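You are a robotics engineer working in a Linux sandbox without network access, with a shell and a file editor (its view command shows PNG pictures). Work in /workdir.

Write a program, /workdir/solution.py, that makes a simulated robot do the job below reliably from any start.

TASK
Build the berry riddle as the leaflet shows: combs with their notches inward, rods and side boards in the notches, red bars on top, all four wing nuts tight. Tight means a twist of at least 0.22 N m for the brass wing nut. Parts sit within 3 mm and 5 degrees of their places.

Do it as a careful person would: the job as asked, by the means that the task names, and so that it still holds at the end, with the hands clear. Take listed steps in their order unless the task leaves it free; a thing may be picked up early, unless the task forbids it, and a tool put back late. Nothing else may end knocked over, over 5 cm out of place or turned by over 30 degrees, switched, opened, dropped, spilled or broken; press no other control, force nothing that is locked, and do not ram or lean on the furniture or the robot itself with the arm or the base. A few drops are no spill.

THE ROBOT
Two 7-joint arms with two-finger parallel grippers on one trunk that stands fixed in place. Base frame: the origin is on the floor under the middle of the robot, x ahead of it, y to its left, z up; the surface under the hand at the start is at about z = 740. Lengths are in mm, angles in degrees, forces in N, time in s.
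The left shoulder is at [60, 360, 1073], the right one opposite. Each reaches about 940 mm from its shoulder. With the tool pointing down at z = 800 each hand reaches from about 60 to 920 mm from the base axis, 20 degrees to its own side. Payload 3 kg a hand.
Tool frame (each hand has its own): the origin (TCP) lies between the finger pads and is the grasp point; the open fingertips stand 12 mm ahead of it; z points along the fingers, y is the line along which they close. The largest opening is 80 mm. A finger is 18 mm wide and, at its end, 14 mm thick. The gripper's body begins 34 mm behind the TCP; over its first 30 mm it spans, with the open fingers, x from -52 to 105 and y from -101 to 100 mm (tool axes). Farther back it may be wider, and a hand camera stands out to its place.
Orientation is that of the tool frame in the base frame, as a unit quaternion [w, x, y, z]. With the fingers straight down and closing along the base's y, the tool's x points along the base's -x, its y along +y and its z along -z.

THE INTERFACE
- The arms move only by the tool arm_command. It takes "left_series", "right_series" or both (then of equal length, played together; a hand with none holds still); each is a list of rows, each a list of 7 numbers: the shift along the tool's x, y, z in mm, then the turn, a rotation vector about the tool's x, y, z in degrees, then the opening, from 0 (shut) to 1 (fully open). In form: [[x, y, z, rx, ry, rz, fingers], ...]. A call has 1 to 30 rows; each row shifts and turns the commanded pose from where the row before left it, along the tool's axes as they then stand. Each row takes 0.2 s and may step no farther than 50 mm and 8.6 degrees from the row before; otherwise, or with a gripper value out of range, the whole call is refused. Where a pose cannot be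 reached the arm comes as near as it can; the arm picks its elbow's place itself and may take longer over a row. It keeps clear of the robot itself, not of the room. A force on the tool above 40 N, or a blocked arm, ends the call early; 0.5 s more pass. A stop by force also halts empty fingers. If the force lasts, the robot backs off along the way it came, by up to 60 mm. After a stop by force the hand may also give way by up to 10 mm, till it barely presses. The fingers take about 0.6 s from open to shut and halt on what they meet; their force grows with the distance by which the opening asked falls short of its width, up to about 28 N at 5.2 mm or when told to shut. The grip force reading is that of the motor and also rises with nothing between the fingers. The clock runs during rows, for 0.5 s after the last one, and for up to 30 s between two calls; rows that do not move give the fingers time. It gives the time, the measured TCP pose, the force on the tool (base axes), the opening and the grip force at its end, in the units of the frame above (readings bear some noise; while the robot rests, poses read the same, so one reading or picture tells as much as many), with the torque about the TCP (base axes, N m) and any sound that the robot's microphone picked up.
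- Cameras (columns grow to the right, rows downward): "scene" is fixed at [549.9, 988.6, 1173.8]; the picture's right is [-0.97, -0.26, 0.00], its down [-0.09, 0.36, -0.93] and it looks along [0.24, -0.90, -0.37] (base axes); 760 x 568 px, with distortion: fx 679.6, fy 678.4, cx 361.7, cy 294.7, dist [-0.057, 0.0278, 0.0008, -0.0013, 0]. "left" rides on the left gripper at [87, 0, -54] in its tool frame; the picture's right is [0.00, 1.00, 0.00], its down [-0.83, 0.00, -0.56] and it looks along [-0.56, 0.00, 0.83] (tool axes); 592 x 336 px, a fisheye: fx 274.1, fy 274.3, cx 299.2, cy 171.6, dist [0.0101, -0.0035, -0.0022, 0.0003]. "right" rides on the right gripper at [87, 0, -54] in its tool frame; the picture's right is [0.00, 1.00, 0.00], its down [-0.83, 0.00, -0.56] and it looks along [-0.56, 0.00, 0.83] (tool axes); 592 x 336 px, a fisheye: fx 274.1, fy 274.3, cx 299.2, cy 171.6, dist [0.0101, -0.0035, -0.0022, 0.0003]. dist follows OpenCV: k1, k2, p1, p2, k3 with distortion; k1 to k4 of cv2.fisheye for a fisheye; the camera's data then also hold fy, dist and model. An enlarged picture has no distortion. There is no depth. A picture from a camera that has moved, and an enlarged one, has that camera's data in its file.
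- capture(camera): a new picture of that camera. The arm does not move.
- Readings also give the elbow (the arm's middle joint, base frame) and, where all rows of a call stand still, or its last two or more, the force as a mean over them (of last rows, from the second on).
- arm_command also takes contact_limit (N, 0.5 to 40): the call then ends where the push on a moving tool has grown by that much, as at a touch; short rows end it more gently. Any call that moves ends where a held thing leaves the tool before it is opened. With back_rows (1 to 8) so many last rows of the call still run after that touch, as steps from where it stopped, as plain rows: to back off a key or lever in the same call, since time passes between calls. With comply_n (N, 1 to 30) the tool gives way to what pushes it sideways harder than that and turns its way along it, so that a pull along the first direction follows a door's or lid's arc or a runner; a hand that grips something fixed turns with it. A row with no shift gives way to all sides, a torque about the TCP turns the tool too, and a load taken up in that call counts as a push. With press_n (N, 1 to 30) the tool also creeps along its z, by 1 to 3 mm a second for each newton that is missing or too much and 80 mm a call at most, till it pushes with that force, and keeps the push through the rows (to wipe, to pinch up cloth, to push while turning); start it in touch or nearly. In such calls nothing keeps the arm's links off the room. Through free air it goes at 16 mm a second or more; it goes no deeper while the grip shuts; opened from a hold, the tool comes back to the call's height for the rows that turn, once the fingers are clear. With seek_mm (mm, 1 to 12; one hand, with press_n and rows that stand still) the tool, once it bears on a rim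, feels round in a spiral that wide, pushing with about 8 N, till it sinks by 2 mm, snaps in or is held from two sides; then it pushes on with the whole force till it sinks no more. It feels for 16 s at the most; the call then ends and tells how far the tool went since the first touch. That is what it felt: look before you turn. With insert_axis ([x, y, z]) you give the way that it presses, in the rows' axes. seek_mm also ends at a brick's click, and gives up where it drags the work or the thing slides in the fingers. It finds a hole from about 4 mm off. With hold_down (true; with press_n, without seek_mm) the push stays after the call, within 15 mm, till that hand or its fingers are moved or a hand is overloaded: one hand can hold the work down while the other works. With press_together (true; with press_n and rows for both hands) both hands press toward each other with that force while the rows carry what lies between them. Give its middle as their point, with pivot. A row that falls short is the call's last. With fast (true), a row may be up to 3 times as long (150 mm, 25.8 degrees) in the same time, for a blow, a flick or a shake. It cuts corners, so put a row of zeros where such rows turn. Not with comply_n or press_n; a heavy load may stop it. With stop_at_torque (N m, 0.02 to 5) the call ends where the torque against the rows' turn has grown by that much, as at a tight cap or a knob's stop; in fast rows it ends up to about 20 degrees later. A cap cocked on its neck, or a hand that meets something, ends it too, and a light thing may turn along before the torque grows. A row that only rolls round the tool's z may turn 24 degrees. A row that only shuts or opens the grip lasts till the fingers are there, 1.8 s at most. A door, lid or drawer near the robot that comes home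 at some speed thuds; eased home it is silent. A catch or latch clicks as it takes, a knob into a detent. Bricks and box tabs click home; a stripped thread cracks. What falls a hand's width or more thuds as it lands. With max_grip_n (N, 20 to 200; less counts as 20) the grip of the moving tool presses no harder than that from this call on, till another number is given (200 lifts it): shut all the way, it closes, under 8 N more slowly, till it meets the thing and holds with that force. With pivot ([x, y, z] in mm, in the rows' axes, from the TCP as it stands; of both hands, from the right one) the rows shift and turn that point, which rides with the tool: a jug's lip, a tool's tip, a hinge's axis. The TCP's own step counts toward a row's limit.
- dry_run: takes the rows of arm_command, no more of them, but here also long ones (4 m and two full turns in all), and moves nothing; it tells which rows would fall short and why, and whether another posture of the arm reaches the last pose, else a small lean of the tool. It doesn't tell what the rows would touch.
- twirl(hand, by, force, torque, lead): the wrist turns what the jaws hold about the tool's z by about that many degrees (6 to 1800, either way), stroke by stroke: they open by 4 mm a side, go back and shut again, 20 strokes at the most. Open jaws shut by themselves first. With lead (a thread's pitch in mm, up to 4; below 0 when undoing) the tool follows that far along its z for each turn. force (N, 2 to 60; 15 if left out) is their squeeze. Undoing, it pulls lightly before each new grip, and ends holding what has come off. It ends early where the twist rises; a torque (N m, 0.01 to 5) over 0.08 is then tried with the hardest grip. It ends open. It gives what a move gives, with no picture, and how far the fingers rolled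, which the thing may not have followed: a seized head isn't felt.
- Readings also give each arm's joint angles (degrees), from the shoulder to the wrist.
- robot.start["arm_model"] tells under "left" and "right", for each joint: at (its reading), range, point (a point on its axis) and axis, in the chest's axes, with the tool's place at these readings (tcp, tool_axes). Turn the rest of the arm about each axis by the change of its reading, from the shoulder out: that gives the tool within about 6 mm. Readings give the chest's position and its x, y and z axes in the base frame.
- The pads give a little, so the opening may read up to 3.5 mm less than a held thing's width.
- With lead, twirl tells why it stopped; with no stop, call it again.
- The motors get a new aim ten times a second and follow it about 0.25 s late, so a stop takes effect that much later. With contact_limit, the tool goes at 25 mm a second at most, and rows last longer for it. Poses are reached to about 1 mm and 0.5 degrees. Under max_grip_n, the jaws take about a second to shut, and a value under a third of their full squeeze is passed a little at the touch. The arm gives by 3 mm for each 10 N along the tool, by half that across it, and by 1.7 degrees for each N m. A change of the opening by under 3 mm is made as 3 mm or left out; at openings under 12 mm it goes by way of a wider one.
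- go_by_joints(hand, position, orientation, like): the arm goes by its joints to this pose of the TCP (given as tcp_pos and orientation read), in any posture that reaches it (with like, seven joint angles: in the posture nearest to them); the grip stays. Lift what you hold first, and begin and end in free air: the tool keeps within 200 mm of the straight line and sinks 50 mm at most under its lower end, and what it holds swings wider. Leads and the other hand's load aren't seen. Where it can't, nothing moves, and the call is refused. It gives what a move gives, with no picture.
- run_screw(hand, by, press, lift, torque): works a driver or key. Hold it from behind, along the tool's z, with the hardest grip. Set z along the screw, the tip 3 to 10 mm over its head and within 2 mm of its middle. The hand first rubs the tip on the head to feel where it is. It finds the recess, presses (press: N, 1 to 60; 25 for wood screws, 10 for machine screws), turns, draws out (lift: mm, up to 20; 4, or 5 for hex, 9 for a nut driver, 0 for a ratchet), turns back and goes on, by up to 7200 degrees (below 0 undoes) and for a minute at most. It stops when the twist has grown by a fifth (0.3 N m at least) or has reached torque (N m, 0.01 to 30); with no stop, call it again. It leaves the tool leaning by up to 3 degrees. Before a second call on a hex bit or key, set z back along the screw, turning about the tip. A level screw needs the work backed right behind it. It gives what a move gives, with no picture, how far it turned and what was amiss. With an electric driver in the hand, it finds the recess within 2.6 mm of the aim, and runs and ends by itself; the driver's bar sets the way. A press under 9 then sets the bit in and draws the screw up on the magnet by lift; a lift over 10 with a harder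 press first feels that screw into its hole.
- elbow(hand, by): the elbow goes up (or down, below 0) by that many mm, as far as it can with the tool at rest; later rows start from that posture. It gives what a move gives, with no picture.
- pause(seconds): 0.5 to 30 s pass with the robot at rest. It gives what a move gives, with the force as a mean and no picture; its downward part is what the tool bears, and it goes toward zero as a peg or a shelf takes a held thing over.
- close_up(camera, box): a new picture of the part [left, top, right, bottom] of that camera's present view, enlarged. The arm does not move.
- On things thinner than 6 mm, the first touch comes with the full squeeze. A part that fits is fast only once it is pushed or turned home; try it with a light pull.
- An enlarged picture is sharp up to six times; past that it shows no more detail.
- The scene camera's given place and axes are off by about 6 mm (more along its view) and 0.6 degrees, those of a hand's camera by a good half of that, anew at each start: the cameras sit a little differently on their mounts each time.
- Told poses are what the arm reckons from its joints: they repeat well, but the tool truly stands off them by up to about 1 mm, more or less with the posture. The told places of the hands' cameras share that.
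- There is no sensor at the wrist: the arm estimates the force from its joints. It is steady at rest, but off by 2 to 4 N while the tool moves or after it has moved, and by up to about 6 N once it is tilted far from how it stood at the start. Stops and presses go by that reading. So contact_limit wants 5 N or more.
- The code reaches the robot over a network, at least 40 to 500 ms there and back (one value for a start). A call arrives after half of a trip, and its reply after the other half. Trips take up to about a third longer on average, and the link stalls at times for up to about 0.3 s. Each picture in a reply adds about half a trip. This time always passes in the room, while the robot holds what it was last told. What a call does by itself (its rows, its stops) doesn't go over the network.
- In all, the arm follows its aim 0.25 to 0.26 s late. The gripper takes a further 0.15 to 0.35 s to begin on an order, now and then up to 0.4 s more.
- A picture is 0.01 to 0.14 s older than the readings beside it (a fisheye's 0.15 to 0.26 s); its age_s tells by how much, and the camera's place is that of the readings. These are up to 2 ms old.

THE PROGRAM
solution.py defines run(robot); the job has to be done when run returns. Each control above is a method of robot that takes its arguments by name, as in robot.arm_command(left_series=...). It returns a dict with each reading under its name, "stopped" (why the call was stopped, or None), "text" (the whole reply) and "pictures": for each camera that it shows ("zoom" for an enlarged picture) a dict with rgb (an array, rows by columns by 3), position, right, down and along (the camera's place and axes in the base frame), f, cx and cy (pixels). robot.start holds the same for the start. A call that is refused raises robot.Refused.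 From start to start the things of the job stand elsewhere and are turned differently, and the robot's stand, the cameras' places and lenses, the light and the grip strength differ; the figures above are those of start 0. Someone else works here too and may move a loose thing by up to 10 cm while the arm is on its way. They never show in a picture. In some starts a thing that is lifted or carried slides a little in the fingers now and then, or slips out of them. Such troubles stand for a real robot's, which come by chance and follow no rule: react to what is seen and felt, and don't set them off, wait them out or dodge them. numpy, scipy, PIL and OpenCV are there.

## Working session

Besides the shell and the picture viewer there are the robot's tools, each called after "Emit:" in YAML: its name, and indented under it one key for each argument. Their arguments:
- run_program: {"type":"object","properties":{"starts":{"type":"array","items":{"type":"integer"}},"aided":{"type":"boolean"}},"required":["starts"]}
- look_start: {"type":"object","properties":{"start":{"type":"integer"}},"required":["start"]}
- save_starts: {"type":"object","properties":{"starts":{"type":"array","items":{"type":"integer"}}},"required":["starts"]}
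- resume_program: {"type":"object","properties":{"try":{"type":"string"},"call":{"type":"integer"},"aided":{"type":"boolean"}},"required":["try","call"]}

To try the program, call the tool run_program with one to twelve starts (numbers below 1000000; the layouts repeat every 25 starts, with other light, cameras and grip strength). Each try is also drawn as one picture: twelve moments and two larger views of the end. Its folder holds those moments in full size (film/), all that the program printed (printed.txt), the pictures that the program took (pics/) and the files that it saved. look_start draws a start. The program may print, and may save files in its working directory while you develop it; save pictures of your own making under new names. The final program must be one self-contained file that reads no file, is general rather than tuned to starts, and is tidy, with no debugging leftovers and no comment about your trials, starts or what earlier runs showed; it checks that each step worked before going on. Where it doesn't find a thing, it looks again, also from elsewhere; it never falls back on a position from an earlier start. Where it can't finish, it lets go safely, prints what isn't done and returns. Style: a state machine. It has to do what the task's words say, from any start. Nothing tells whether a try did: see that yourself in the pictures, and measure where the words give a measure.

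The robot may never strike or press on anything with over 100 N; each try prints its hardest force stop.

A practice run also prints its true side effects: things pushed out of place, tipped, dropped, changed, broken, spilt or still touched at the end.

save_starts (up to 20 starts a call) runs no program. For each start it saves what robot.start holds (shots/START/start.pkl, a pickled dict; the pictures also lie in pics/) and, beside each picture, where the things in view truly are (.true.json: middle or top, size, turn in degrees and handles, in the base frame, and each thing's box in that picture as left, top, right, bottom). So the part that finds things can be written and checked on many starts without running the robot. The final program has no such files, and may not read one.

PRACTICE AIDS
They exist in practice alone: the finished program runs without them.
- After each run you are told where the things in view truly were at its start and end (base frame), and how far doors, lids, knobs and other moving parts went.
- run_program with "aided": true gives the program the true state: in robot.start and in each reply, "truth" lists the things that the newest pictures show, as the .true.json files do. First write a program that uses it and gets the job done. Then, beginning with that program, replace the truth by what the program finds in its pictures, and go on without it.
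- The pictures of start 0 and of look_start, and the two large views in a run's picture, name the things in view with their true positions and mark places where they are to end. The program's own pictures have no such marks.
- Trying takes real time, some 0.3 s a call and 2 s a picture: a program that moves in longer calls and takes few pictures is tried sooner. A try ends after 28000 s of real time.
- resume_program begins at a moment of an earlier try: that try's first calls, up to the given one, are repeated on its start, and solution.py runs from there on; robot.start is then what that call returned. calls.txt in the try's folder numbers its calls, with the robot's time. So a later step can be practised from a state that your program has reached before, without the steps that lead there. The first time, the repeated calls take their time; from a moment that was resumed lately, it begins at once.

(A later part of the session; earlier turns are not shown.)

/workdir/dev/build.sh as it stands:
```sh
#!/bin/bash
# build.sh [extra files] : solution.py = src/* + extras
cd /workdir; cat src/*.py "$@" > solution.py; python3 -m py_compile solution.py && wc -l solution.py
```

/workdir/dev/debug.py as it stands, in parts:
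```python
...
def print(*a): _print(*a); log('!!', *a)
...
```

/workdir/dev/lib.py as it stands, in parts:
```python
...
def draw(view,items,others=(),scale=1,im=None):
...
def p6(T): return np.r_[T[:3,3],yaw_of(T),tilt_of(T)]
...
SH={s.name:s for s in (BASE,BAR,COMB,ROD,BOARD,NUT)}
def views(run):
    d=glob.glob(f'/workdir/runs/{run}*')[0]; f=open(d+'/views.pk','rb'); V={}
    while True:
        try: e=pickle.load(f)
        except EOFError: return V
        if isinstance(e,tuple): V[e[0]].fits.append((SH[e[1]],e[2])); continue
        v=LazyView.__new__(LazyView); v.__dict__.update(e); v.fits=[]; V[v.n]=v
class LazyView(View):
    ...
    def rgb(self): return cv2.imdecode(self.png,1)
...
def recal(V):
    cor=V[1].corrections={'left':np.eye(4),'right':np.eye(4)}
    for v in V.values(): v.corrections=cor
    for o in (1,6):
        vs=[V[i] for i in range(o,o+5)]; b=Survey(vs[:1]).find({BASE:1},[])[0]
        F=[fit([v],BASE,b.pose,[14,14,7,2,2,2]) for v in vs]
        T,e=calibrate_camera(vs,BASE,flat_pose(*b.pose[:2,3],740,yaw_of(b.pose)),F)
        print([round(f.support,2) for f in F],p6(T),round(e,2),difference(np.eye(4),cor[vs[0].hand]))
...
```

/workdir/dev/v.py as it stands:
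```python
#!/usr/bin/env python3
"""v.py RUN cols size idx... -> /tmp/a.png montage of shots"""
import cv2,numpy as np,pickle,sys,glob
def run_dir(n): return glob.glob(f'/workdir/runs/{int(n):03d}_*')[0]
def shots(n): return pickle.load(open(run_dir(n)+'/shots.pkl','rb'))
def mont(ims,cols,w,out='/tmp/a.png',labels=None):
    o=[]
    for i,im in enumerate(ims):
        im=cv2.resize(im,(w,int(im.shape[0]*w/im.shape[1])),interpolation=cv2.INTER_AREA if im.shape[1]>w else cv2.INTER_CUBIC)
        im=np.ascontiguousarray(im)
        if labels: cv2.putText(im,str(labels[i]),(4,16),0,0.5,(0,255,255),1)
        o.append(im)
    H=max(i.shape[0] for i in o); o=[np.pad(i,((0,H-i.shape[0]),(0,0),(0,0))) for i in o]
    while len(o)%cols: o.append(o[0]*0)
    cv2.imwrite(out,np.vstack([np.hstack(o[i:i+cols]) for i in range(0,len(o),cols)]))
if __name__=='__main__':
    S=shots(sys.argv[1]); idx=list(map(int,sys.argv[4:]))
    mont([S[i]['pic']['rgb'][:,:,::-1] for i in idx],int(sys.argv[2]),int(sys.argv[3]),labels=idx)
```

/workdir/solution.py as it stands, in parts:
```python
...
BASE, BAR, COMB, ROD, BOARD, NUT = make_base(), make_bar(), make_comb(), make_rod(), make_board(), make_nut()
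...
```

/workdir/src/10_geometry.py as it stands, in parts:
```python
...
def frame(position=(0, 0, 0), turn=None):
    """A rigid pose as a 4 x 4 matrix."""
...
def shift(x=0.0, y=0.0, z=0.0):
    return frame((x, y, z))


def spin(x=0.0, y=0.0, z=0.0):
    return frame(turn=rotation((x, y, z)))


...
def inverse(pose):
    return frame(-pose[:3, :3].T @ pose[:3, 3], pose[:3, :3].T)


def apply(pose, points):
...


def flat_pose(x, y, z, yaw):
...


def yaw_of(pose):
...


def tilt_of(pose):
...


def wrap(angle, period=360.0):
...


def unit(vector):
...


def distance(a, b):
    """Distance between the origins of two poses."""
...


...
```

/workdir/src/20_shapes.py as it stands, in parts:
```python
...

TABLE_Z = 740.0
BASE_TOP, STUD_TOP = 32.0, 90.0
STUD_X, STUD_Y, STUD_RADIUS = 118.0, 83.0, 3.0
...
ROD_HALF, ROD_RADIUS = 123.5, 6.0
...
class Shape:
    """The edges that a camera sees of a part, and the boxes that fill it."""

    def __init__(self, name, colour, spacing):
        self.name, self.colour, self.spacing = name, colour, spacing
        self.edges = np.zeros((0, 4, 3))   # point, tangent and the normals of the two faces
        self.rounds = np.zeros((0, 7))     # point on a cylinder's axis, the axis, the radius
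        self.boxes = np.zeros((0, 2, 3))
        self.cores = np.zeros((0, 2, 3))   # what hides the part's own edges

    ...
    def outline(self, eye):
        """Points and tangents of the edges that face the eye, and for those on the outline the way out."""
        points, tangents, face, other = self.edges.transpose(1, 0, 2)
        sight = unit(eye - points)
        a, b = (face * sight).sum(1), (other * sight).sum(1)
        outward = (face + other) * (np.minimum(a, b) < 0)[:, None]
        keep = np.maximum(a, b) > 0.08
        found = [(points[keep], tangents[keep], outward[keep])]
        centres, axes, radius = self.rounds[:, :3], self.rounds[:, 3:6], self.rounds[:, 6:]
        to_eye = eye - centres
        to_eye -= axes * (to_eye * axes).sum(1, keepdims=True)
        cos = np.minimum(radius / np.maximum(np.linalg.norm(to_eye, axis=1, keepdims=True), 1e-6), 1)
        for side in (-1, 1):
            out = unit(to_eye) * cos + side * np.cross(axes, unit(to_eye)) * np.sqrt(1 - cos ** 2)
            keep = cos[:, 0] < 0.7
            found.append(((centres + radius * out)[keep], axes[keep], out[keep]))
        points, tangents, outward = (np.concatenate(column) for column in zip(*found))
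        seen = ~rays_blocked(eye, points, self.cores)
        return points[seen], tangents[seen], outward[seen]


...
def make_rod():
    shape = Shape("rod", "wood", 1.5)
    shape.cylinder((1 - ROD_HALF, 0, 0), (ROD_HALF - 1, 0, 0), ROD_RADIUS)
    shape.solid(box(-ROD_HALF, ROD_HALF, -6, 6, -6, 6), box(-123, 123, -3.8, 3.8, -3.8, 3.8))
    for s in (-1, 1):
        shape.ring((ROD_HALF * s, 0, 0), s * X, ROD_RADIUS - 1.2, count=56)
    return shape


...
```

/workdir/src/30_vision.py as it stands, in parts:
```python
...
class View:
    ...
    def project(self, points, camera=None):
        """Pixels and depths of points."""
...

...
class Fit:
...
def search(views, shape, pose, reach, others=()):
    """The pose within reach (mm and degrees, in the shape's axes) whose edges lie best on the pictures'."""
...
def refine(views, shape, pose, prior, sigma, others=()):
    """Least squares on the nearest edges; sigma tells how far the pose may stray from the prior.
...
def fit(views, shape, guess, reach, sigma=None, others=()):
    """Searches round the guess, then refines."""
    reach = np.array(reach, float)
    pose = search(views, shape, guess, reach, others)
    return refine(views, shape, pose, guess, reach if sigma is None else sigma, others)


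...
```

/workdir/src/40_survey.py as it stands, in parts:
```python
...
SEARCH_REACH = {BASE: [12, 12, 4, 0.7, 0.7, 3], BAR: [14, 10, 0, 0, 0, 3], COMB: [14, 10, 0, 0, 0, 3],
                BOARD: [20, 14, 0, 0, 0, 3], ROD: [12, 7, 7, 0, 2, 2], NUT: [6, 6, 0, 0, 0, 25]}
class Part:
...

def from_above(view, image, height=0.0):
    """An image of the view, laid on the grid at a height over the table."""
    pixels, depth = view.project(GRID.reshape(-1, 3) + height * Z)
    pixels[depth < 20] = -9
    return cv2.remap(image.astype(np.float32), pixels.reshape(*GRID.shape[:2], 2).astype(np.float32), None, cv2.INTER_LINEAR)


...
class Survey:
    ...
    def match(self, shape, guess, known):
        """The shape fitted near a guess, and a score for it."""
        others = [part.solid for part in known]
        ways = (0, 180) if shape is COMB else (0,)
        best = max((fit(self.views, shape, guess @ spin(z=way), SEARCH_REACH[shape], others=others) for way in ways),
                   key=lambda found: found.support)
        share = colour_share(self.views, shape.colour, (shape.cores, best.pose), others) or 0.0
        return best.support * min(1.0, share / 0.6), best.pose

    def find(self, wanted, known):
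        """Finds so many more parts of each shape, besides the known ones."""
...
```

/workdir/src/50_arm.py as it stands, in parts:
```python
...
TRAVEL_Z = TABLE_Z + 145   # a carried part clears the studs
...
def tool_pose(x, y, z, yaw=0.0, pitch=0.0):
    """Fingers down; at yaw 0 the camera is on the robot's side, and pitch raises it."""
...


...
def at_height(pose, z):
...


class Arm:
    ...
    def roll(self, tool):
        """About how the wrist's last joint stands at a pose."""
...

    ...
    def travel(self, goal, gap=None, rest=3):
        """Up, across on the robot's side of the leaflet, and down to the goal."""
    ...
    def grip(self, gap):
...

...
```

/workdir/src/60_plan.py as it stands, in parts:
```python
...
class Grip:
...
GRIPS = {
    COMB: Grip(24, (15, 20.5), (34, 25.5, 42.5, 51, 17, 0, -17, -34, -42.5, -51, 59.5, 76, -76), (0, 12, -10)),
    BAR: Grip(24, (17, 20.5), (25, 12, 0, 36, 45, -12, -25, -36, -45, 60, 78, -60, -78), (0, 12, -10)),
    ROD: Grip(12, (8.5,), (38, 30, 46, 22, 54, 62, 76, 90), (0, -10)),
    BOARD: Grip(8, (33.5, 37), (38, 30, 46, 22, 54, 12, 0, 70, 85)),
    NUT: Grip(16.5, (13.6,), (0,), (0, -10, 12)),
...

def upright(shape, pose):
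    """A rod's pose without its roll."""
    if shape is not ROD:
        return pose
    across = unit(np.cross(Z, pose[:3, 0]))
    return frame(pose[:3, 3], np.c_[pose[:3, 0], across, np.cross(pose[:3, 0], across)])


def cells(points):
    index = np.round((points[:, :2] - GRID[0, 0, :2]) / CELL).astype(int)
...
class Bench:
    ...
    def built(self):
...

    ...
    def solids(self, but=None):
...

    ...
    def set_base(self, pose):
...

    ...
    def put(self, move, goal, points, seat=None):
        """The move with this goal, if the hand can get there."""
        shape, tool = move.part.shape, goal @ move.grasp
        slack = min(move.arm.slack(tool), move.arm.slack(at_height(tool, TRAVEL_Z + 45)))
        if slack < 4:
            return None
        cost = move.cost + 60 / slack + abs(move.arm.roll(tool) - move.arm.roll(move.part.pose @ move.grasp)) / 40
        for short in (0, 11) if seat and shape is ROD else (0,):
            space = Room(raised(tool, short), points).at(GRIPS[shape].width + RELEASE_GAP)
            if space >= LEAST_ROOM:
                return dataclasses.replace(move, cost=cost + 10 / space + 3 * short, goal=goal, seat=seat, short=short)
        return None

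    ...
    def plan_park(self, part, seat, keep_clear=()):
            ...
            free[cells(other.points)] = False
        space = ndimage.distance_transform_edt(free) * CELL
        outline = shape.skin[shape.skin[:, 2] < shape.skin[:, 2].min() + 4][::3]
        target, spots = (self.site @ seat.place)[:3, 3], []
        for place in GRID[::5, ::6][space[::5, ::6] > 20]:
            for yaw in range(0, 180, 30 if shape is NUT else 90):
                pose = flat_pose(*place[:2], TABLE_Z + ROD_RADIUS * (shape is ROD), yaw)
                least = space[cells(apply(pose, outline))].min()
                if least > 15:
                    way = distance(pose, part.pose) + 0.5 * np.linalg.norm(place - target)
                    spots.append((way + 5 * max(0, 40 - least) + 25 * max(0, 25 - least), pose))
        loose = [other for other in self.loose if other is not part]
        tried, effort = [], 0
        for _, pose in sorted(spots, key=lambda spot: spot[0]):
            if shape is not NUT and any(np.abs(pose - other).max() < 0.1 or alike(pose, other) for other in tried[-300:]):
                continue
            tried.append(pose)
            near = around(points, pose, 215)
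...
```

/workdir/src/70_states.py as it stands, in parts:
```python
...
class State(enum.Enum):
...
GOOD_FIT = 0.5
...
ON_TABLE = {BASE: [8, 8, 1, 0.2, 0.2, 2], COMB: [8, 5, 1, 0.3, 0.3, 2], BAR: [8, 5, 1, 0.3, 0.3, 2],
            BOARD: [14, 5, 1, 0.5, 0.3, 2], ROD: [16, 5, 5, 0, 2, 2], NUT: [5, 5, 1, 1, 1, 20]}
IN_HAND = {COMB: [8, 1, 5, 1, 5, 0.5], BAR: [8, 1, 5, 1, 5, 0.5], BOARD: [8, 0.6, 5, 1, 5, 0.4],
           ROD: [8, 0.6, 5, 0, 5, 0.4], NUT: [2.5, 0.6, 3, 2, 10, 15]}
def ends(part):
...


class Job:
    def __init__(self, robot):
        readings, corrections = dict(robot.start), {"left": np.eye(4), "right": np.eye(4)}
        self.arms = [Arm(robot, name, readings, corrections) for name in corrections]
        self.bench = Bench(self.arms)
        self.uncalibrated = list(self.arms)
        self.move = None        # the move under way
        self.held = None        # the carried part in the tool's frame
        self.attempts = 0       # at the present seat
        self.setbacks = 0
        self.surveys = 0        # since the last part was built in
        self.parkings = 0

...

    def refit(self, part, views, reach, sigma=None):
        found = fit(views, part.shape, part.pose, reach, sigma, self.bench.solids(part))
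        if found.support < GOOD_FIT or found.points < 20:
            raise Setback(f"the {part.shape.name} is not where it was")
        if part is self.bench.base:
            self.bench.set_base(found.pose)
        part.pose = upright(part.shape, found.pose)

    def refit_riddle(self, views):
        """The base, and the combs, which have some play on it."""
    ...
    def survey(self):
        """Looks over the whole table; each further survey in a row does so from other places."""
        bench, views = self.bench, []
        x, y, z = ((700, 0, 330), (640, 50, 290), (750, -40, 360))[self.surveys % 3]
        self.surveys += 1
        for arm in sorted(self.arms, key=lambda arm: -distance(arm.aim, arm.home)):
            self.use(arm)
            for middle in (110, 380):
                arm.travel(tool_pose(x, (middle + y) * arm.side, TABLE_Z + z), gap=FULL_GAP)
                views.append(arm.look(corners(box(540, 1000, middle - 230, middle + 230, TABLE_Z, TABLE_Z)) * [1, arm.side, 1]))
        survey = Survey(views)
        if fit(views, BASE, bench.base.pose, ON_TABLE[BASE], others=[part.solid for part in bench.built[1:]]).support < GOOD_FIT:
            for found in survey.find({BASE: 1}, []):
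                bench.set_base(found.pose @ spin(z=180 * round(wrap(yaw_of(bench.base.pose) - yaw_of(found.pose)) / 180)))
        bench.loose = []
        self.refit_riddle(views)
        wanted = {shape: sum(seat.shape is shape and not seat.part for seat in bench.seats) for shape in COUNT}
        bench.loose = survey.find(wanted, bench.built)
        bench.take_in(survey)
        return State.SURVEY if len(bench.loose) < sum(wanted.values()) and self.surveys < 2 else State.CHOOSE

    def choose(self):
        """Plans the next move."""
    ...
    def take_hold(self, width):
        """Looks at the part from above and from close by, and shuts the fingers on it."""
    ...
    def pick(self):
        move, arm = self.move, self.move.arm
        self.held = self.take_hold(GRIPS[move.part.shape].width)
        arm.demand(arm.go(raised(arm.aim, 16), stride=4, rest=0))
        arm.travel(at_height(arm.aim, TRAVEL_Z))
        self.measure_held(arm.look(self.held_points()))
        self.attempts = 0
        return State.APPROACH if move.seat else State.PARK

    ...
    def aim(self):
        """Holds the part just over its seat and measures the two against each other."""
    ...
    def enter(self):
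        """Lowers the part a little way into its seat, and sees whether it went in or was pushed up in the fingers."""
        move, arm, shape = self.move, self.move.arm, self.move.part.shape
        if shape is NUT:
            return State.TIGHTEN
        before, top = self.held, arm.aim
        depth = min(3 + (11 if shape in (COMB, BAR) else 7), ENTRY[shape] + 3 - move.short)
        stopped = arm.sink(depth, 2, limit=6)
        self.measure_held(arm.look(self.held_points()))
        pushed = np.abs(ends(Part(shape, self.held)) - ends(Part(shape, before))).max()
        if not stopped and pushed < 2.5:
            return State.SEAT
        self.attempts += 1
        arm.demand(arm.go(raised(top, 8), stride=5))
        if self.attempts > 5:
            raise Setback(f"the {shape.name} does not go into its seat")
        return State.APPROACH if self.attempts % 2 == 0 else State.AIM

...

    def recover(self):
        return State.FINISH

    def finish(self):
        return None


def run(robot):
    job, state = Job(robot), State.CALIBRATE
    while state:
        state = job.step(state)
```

```bash
cd /workdir; sed -n 215,330p runs/013_start3/log.txt | cut -c1-200 | grep -v refine; cat runs/013_start3/printed.txt | tail -20 | cut -c1-400
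```

```text
    align [ 0.16 -0.33 -0.45  0.05  0.02  0.07] -> [ 0.16 -0.33 -0.45  0.05  0.02  0.07] 0
ENTER c238 t518 r375
    sink 10.0 [-0.15 -0.23 -0.64  0.05  0.02  0.07] F [ 0.8 -0.1  1.8]
    fit v76 rod s0.94 n48 [ 0.15 -0.04 -1.06  0.    0.66 -0.04]
SEAT c240 t521 r376
    sink 5.7 [ 0.05  0.07 -1.13  0.05  0.02  0.07] F [ 1.  -0.1  1.9]
    grip 19.8 -> 19.8
CHECK c243 t525 r378
    fit v77 base s0.87 n290 [ 0.23 -0.19 -0.14 -0.18 -0.09  0.07]
    fit v77 rod s0.98 n102 [ 0.22  0.18  2.82 -0.   -1.93  0.15]
CHOOSE c245 t527 r380
PICK c245 t527 r380 left rod at [769.34 303.88 757.83  -0.26   0.05] to [626.21   1.93 783.57 -90.13   0.44] grasp [-38.    0.    8.5] gap 24 short 0
    fit v78 rod s1.00 n146 [-0.2  -0.29  1.66  0.    1.22 -0.01]
    fit v79 rod s0.98 n111 [ 0.31 -0.   -0.89  0.   -1.21 -0.02]
    align [ 0.93 -0.48 -0.9   0.    0.05  0.05] -> [ 0.93 -0.48 -0.9   0.    0.05  0.05] 0
    sink 30.9 [ 0.83 -0.38 -0.57  0.    0.05  0.05] F [0.3 0.4 1.4]
    grip 0.0 -> 10.8
    fit v80 rod s0.88 n45 [-0.06 -0.08 -0.68  0.   -0.12 -0.06]
APPROACH c255 t543 r387
    fit v81 rod s0.93 n57 [-0.01  0.02 -1.32  0.    0.42 -0.01]
    fit v81 base s0.86 n313 [-0.27  0.16 -0.43 -0.06  0.17 -0.06]
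AIM c257 t547 r390
    fit v82 rod s0.88 n45 [-0.18  0.01 -1.18  0.    0.7   0.  ]
    align [-0.41 -0.23 -0.8   0.1   0.05  0.13] -> [-0.41 -0.23 -0.8   0.1   0.05  0.13] 0
ENTER c260 t552 r393
    sink 10.0 [-0.6   0.17 -0.7   0.09 -0.12 -0.03] F [-0.1  0.6  3.7]
    fit v83 rod s0.88 n43 [ 0.15 -0.05 -0.16  0.   -0.3  -0.08]
SEAT c262 t554 r395
    stop c263 stopped in row 3 (left hand): the force on the tool changed by as much as was asked; the commanded pose now lies on the row's line, as far along as the tool got
    sink 5.9 [-0.75 -0.03 -3.74  0.17 -0.2  -0.03] F [0.  0.5 2.2]
    grip 19.8 -> 19.8
CHECK c265 t558 r397
    fit v84 base s0.89 n288 [ 0.5  -0.03 -0.81 -0.16 -0.03  0.06]
    fit v84 rod s0.99 n97 [ 0.52  0.35  3.69  0.   -2.27  0.36]
CHOOSE c267 t560 r399
PICK c267 t560 r400 left rod at [769.46 221.98 757.59  -0.29   0.14] to [760. 440. 746.  90.   0.] grasp [-38.    0.    8.5] gap 24 short 0
    fit v85 rod s0.99 n144 [ 0.66  0.03  1.87 -0.   -1.15 -0.02]
    fit v86 rod s0.98 n112 [-0.5   0.01 -0.43  0.    1.16  0.  ]
    align [ 0.74  0.52 -0.2  -0.23  0.03  0.15] -> [ 0.74  0.52 -0.2  -0.23  0.03  0.15] 0
    sink 30.6 [ 0.04  0.42 -0.08 -0.23  0.03  0.15] F [0.8 0.7 1. ]
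    grip 0.0 -> 10.8
    fit v87 rod s0.94 n50 [ 0.3  -0.09 -0.83 -0.   -0.11 -0.05]
PARK c277 t577 r408
    fit v88 rod s0.93 n51 [ 0.01  0.16 -0.71 -0.   -0.2  -0.09]
    sink 45.4 [-0.58  0.61  0.11 -0.02  0.16 -0.02] F [-0.1  1.3  2.3]
    grip 19.8 -> 19.8
    fit v89 rod s1.00 n148 [-0.2  -0.51  1.05  0.   -0.84 -0.03]
CHOOSE c285 t591 r415
PICK c285 t591 r416 left rod at [760.51 439.8  747.05  89.97   0.84] to [760. 440. 746.  90.   0.] grasp [-38.    0.    8.5] gap 24 short 0
    fit v90 rod s1.00 n146 [-0.1  -0.07  0.18  0.   -0.12  0.  ]
    fit v91 rod s0.97 n110 [-0.02 -0.1  -0.9   0.    0.76  0.01]
    align [-0.37  0.31  0.2  -0.32  0.12 -0.1 ] -> [-0.37  0.31  0.2  -0.32  0.12 -0.1 ] 0
    sink 43.0 [-0.27  0.61  0.16 -0.32  0.12 -0.1 ] F [1.  1.  0.9]
    grip 0.0 -> 10.8
    fit v92 rod s0.92 n49 [-0.31 -0.56 -0.94 -0.    0.06 -0.06]
PARK c295 t605 r423
    fit v93 rod s0.92 n49 [ 0.   -0.03 -0.07  0.   -0.02  0.02]
    stop c298 stopped in row 4 (left hand): the held thing left the tool; the commanded pose is now the measured one
!! PARK: the left hand was stopped: stopped in row 4 (left hand): the held thing left the tool; the commanded pose is now the measured one
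RECOVER c298 t609 r425
FINISH c298 t609 r425
END c298 t609 r425 {'left': array([ 0.15,  1.3 , -3.17,  0.26, -0.1 ,  0.16]), 'right': array([-0.14,  0.41, -0.33,  0.13,  0.07, -0.22])}
no way is found to fetch a comb
PARK: the left hand was stopped: stopped in row 4 (left hand): the held thing left the tool; the commanded pose is now the measured one
```

View /workdir/runs/013_start3/film.png

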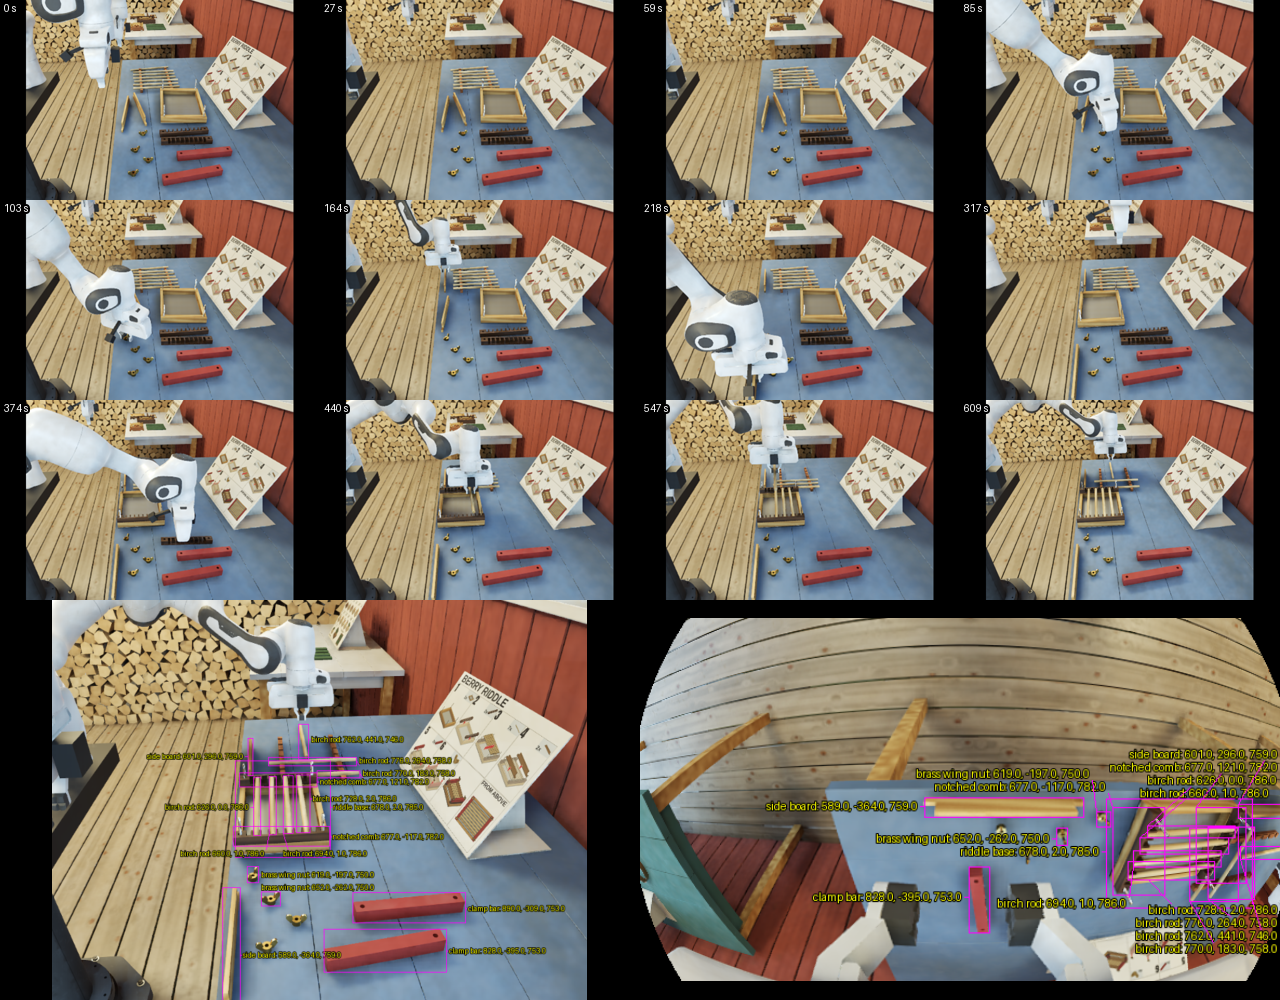

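```bash
cd /workdir; cat > /tmp/u2.py <<'E'
from lib import *
V=views('013'); recal(V)
nominal=inverse(tool_pose(-38,0,8.5)); ims=[]
for i in (57,58,59,60,66,68):
    v=V[i]
    n=nominal if v.held[0,0]*nominal[0,0]>0 else nominal@spin(z=180)
    f=fit([v],ROD,v.tool@n,IN_HAND[ROD]); ims.append(draw(v,[(ROD,f.pose)]))
    H=inverse(v.tool)@f.pose; e=apply(H,[[123.5,0,0],[-123.5,0,0]]); print(i,f.support,e[np.argsort(-e[:,0])].ravel())
mont(ims,3,560,labels=list('abcdef'))
E
OMP_NUM_THREADS=1 ./py /tmp/u2.py
```

```text
[0.96, 0.94, 0.85, 0.93, 0.98] [867.39   9.24 739.93  84.32   0.  ] 0.22 [-0.17  1.95 -4.55  0.22 -0.02  0.04]
[0.98, 0.98, 0.86, 0.86, 0.98] [868.68   7.97 739.99  84.38   0.  ] 0.13 [ 0.08  0.93 -1.71  0.08  0.02 -0.13]
57 0.8175675675675675 [  84.74   -0.19    5.81 -162.04   -0.01   16.29]
58 0.9285714285714286 [  84.7    -0.21    6.45 -162.09    0.15   16.43]
59 0.782312925170068 [  91.96   -0.19    6.62 -154.88    0.13   15.57]
60 0.9632352941176471 [  83.86   -0.13    9.71 -163.14   -0.     11.69]
66 0.9328358208955224 [  84.36   -0.28    8.33 -162.64    0.25    8.34]
68 0.9291338582677166 [  84.52   -0.24    8.11 -162.45    0.17   12.27]
```

View /tmp/a.png

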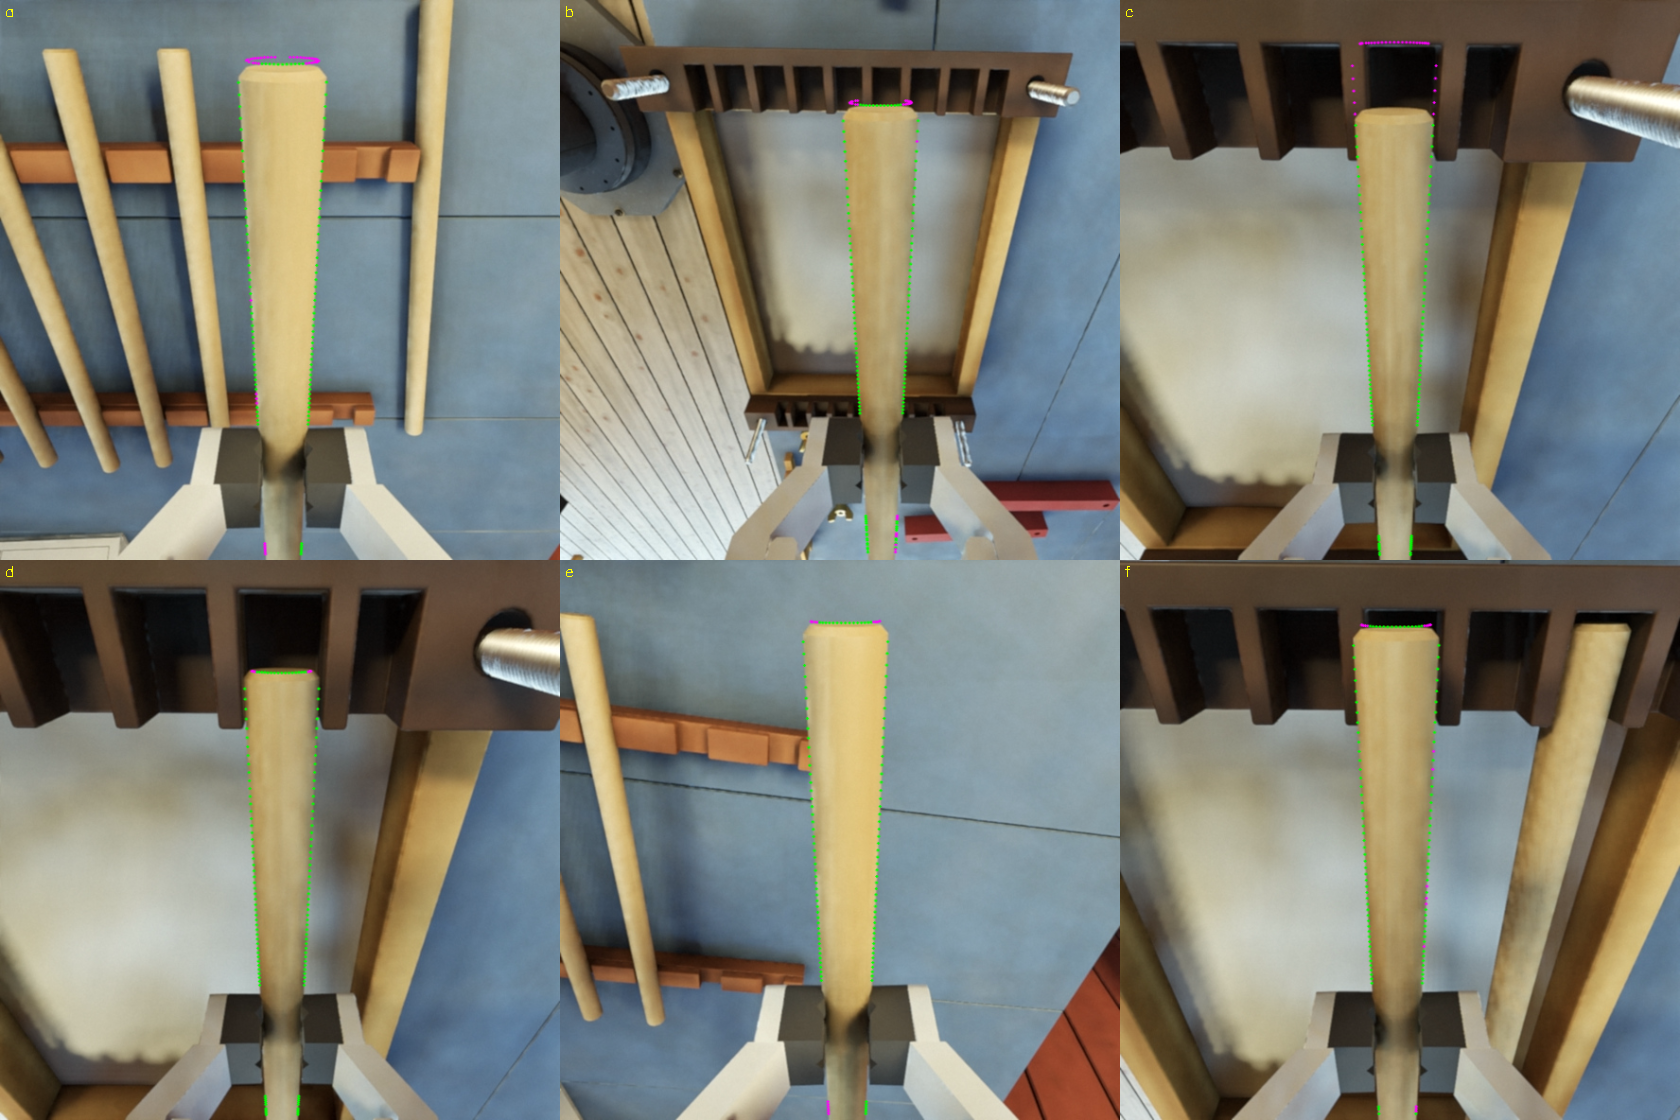

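```bash
cd /workdir; cat > /tmp/u2.py <<'E'
from lib import *
V=views('013'); ims=[]
for i in (57,59,60,61,62,66,73,80):
    v=V[i]; T=v.tool@shift(85,0,8.5); p,_=v.project([T[:3,3]]); x,y=p[0].astype(int)
    c=v.rgb[max(0,y-45):y+55,x-75:x+75,::-1]; ims.append(cv2.resize(c,(450,300),interpolation=cv2.INTER_CUBIC))
mont(ims,4,450,labels=['57','59','60','61','62','66','73','80'])
E
OMP_NUM_THREADS=1 ./py /tmp/u2.py
```

```text
(no output)
```

View /tmp/a.png

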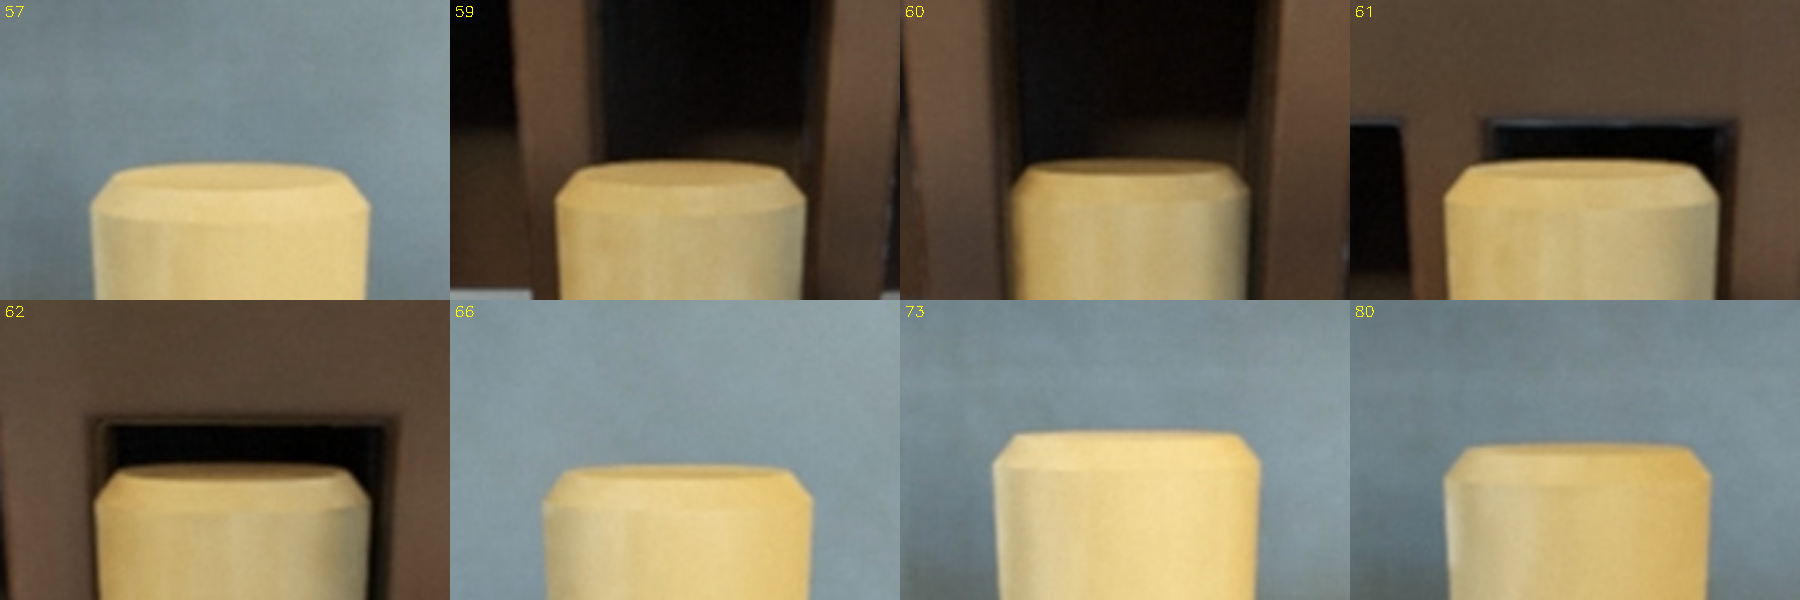

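```bash
cd /workdir; python3 - <<'E'
import re
def sub(f,a,b,n=1):
    s=open(f).read(); assert s.count(a)>=1,(f,a); open(f,'w').write(s.replace(a,b) if n==0 else s.replace(a,b,n))
f='src/20_shapes.py'
sub(f,'''    def __init__(self, name, colour, spacing):
        self.name, self.colour, self.spacing = name, colour, spacing
''','''    def __init__(self, name, colour, spacing, creases=True):
        self.name, self.colour, self.spacing, self.creases = name, colour, spacing, creases
''')
sub(f,"keep = np.maximum(a, b) > 0.08","keep = np.maximum(a, b) > 0.08 if self.creases else a * b < 0")
sub(f,'Shape("rod", "wood", 1.5)','Shape("rod", "wood", 1.5, creases=False)')
sub(f,"TABLE_Z = 740.0\n","TABLE_Z, RACK_HEIGHT = 740.0, 12.0\n")
f='src/30_vision.py'
sub(f,'''    """Searches round the guess, then refines."""
    reach = np.array(reach, float)
    pose = search(views, shape, guess, reach, others)
    return refine(views, shape, pose, guess, reach if sigma is None else sigma, others)
''','''    """Refines the guess, and the best pose that a search round it gives; the better of the two."""
    reach = np.array(reach, float)
    near, far = (refine(views, shape, pose, guess, reach if sigma is None else sigma, others)
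                 for pose in (guess, search(views, shape, guess, reach, others)))
    return near if near.support > far.support and near.points > 0.8 * far.points else far
''')
f='src/40_survey.py'
sub(f,'''def from_above(''','''def laid_level(shape, pose):
    """The pose lying level on the table, or a rod's on the rack; None where it is far from that."""
    heights = TABLE_Z + ROD_RADIUS + np.array([0, RACK_HEIGHT]) if shape is ROD else [TABLE_Z]
    z = min(heights, key=lambda height: abs(height - pose[2, 3]))
    level = abs(pose[2, 0]) < 0.03 if shape is ROD else tilt_of(pose) < 5
    return flat_pose(*pose[:2, 3], z, yaw_of(pose)) if level and abs(z - pose[2, 3]) < 3 else None


def upright(shape, pose):
    """A rod's pose without its roll."""
    if shape is not ROD:
        return pose
    across = unit(np.cross(Z, pose[:3, 0]))
    return frame(pose[:3, 3], np.c_[pose[:3, 0], across, np.cross(pose[:3, 0], across)])


def locate(views, shape, guess, reach, others):
    """Fits a part that lies somewhere; one picture tells little of its height, so it is taken to lie level if it may."""
    found = fit(views, shape, guess, reach, others=others)
    level = laid_level(shape, found.pose)
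    if level is not None:
        laid = refine(views, shape, level, level, [reach[0], reach[1], 0.03, 0, 0, reach[5]], others)
        if laid.support > found.support - 0.12:
            return laid
    return Fit(upright(shape, found.pose), found.support, found.points)


def from_above(''')
sub(f,"best = max((fit(self.views, shape, guess @ spin(z=way), SEARCH_REACH[shape], others=others) for way in ways),","best = max((locate(self.views, shape, guess @ spin(z=way), SEARCH_REACH[shape], others) for way in ways),")
f='src/60_plan.py'
sub(f,'''def upright(shape, pose):
    """A rod's pose without its roll."""
    if shape is not ROD:
        return pose
    across = unit(np.cross(Z, pose[:3, 0]))
    return frame(pose[:3, 3], np.c_[pose[:3, 0], across, np.cross(pose[:3, 0], across)])


''','')
sub(f,"for short in (0, 11) if seat","for short in (0, 11.5, 13) if seat")
sub(f,"ROD: Grip(12, (8.5,)","ROD: Grip(12, (8.2,)")
sub(f,'''                if least > 15:
''','''                if least > 15 and distance(pose, part.pose) > 25:
''')
f='src/70_states.py'
sub(f,'''    def refit(self, part, views, reach, sigma=None):
        found = fit(views, part.shape, part.pose, reach, sigma, self.bench.solids(part))
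''','''    def refit(self, part, views, reach):
        found = locate(views, part.shape, part.pose, reach, self.bench.solids(part))
''')
sub(f,"        part.pose = upright(part.shape, found.pose)\n\n    def refit_riddle","        part.pose = found.pose\n\n    def refit_riddle")
sub(f,'''        pushed = np.abs(ends(Part(shape, self.held)) - ends(Part(shape, before))).max()
        if not stopped and pushed < 2.5:
''','''        near_end = max(ends(Part(shape, np.eye(4))), key=lambda end: apply(before, end)[0])
        if not stopped and np.linalg.norm(apply(self.held, near_end) - apply(before, near_end)) < 2.2:
''')
E
grep -n "def ends" -A4 src/70_states.py
cat > /tmp/u.py <<'E'
from lib import *
V=views('013'); recal(V)
for i in (15,16,19,20,21,41,42,48,49,55,56,64,65,85,86,89,90,91):
    v=V[i]; sh=SH[v.part]; P=[(SH[n],T) for n,T in v.parts]; k=min([k for k in range(len(P)) if P[k][0] is sh],key=lambda k:np.linalg.norm(P[k][1][:2,3]-v.tool[:2,3]))
    f=locate([v],sh,P[k][1],ON_TABLE[sh],[(s.boxes,T) for j,(s,T) in enumerate(P) if j!=k]); print(i,sh.name,'%.2f'%f.support,f.points,p6(f.pose),end=' | ' if i%2 else '\n')
print()
nominal=inverse(tool_pose(-38,0,8.5))
for i,v in V.items():
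    if v.part=='rod' and v.held is not None:
        n=nominal if v.held[0,0]*nominal[0,0]>0 else nominal@spin(z=180)
        f=fit([v],ROD,v.tool@n,IN_HAND[ROD]); H=inverse(v.tool)@f.pose; e=apply(H,[[123.5,0,0],[-123.5,0,0]]); e=e[np.argsort(-e[:,0])]
        print(i,v.state[:3],'%.2f'%f.support,f.points,e[0],'far',e[1,1:],end=' | ' if i%2 else '\n')
E
OMP_NUM_THREADS=1 ./py /tmp/u.py
```

```text
33:def ends(part):
34-    reach = part.shape.boxes[:, 1, 0].max()
35-    return apply(part.pose, [[-reach, 0, 0], [reach, 0, 0]])
36-
37-
[0.96, 0.94, 0.85, 0.94, 0.98] [867.39   9.24 739.93  84.32   0.  ] 0.22 [-0.17  1.95 -4.55  0.22 -0.02  0.04]
[0.98, 0.98, 0.86, 0.86, 0.98] [868.68   7.97 739.99  84.38   0.  ] 0.13 [ 0.08  0.94 -1.71  0.08  0.02 -0.13]
15 nut 0.95 86 [ 684.21 -174.59  740.     15.41    0.  ] | 16 nut 0.78 109 [ 684.17 -174.87  740.     15.06    0.  ]
19 nut 0.88 125 [ 619.14 -197.65  740.     58.88    0.  ] | 20 board 0.98 282 [672.23   1.95 740.   101.63   0.  ]
21 board 0.98 252 [672.1    1.57 740.   101.65   0.  ] | 41 comb 1.00 456 [ 844.49 -184.    740.      0.74    0.  ] | 42 comb 0.98 344 [ 844.87 -183.98  740.21    0.73    0.43]
48 comb 0.99 453 [ 844.64 -234.19  740.01  176.78    0.  ]
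49 comb 0.87 307 [ 844.95 -234.22  740.38  176.76    0.37] | 55 rod 1.00 305 [769.68 387.91 758.    -0.16   0.  ] | 56 rod 1.00 275 [769.58 387.79 758.    -0.16   0.  ]
64 rod 0.98 302 [751.77 463.31 746.     7.6    0.  ]
65 rod 1.00 266 [751.98 463.6  746.     7.65   0.  ] | 85 rod 0.96 294 [769.96 222.03 758.    -0.15   0.  ] | 86 rod 1.00 275 [769.59 222.04 758.    -0.16   0.  ]
89 rod 0.96 306 [760.49 439.63 746.    90.11   0.  ] | 90 rod 0.96 302 [760.56 439.54 746.    90.12   0.  ]
91 rod 1.00 270 [760.67 439.7  746.    90.14   0.  ] | 
57 PIC 1.00 135 [83.94 -0.19  5.79] far [-0.03 16.38] | 58 APP 1.00 159 [83.96 -0.21  6.43] far [ 0.14 16.24]
59 AIM 1.00 140 [83.94 -0.18  6.83] far [ 0.14 16.27] | 60 ENT 1.00 141 [83.92 -0.13  9.81] far [ 0.  12.2]
61 AIM 0.99 125 [84.04 -0.16  8.03] far [ 0.03 15.56] | 62 ENT 1.00 122 [84.04 -0.17  7.9 ] far [ 0.07 14.79]
66 PIC 1.00 136 [83.92 -0.29  8.41] far [0.25 9.25]
67 APP 0.96 144 [84.   -0.28  8.74] far [0.25 8.68] | 68 AIM 1.00 131 [84.01 -0.24  8.06] far [ 0.16 12.01]
69 ENT 0.98 127 [83.99 -0.24  7.98] far [ 0.21 11.61] | 73 PIC 1.00 137 [85.31 -0.35  7.83] far [0.21 9.12] | 74 APP 1.00 152 [85.38 -0.35  8.32] far [0.39 7.86]
75 AIM 1.00 132 [85.37 -0.3   7.89] far [ 0.34 11.28] | 76 ENT 0.98 125 [85.32 -0.29  7.84] far [ 0.32 11.41]
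80 PIC 1.00 137 [84.67 -0.35  8.39] far [0.12 9.1 ]
81 APP 0.99 151 [84.75 -0.31  8.55] far [0.19 8.3 ] | 82 AIM 0.97 128 [84.75 -0.31  8.21] far [ 0.23 12.  ]
83 ENT 0.94 117 [84.68 -0.19  9.27] far [ 0.05 10.25] | 87 PIC 1.00 139 [85.6  -0.4   7.73] far [0.62 8.74] | 88 PAR 0.99 137 [85.6  -0.37  8.06] far [0.26 8.58]
92 PIC 1.00 140 [85.3  -0.14  8.05] far [-0.14  7.26]
93 PAR 0.99 136 [85.28 -0.15  8.09] far [-0.13  7.52] | 
```

```bash
cd /workdir; python3 - <<'E'
def sub(f,a,b,n=1):
    s=open(f).read(); assert s.count(a)>=1,(f,a); open(f,'w').write(s.replace(a,b) if n==0 else s.replace(a,b,n))
f='src/70_states.py'
sub(f,'''def ends(part):
    reach = part.shape.boxes[:, 1, 0].max()
    return apply(part.pose, [[-reach, 0, 0], [reach, 0, 0]])


''','')
sub(f,'''        near_end = max(ends(Part(shape, np.eye(4))), key=lambda end: apply(before, end)[0])
''','''        near_end = np.sign(before[0, 0]) * shape.boxes[:, 1, 0].max() * X
''')
sub(f,'''        if fit(views, BASE, bench.base.pose, ON_TABLE[BASE], others=[part.solid for part in bench.built[1:]]).support < GOOD_FIT:
            for found in survey.find({BASE: 1}, []):
                bench.set_base(found.pose @ spin(z=180 * round(wrap(yaw_of(bench.base.pose) - yaw_of(found.pose)) / 180)))
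        bench.loose = []
        self.refit_riddle(views)
''','''        bench.loose = []
        try:
            self.refit_riddle(views)
        except Setback:
            for found in survey.find({BASE: 1}, []):
                bench.set_base(found.pose @ spin(z=180 * round(wrap(yaw_of(bench.base.pose) - yaw_of(found.pose)) / 180)))
            self.refit_riddle(views)
''')
sub(f,'''        self.held = self.take_hold(GRIPS[move.part.shape].width)
''','''        self.held = self.take_hold(GRIPS[move.part.shape].width)
        self.origin = move.part.pose
''')
sub(f,'''        self.attempts = 0       # at the present seat
''','''        self.origin = None      # where it was taken from
        self.attempts = 0       # at the present seat
''')
sub(f,'''    def recover(self):
        return State.FINISH
''','''    def recover(self):
        """Frees the hand. A part that it still holds goes back to where it lay, and a survey tells how things stand."""
        if self.uncalibrated:
            return State.CALIBRATE
        move = self.move
        if move and self.held is not None and move.arm.gap > GRIPS[move.part.shape].width - 4:
            move.arm.travel(at_height(move.arm.aim, TRAVEL_Z))
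            move.goal, move.seat = self.origin, None
            return State.PARK
        self.held = None
        if move and move.arm.aim[2, 3] < TRAVEL_Z:
            move.arm.grip(max(move.arm.gap, move.gap))
            move.arm.travel(at_height(move.arm.aim, TRAVEL_Z))
        return State.SURVEY
''')
E
grep -n "RESUME =" dev/debug.py; dev/build.sh dev/debug.py
```

```text
5:RESUME = None
1690 solution.py
```

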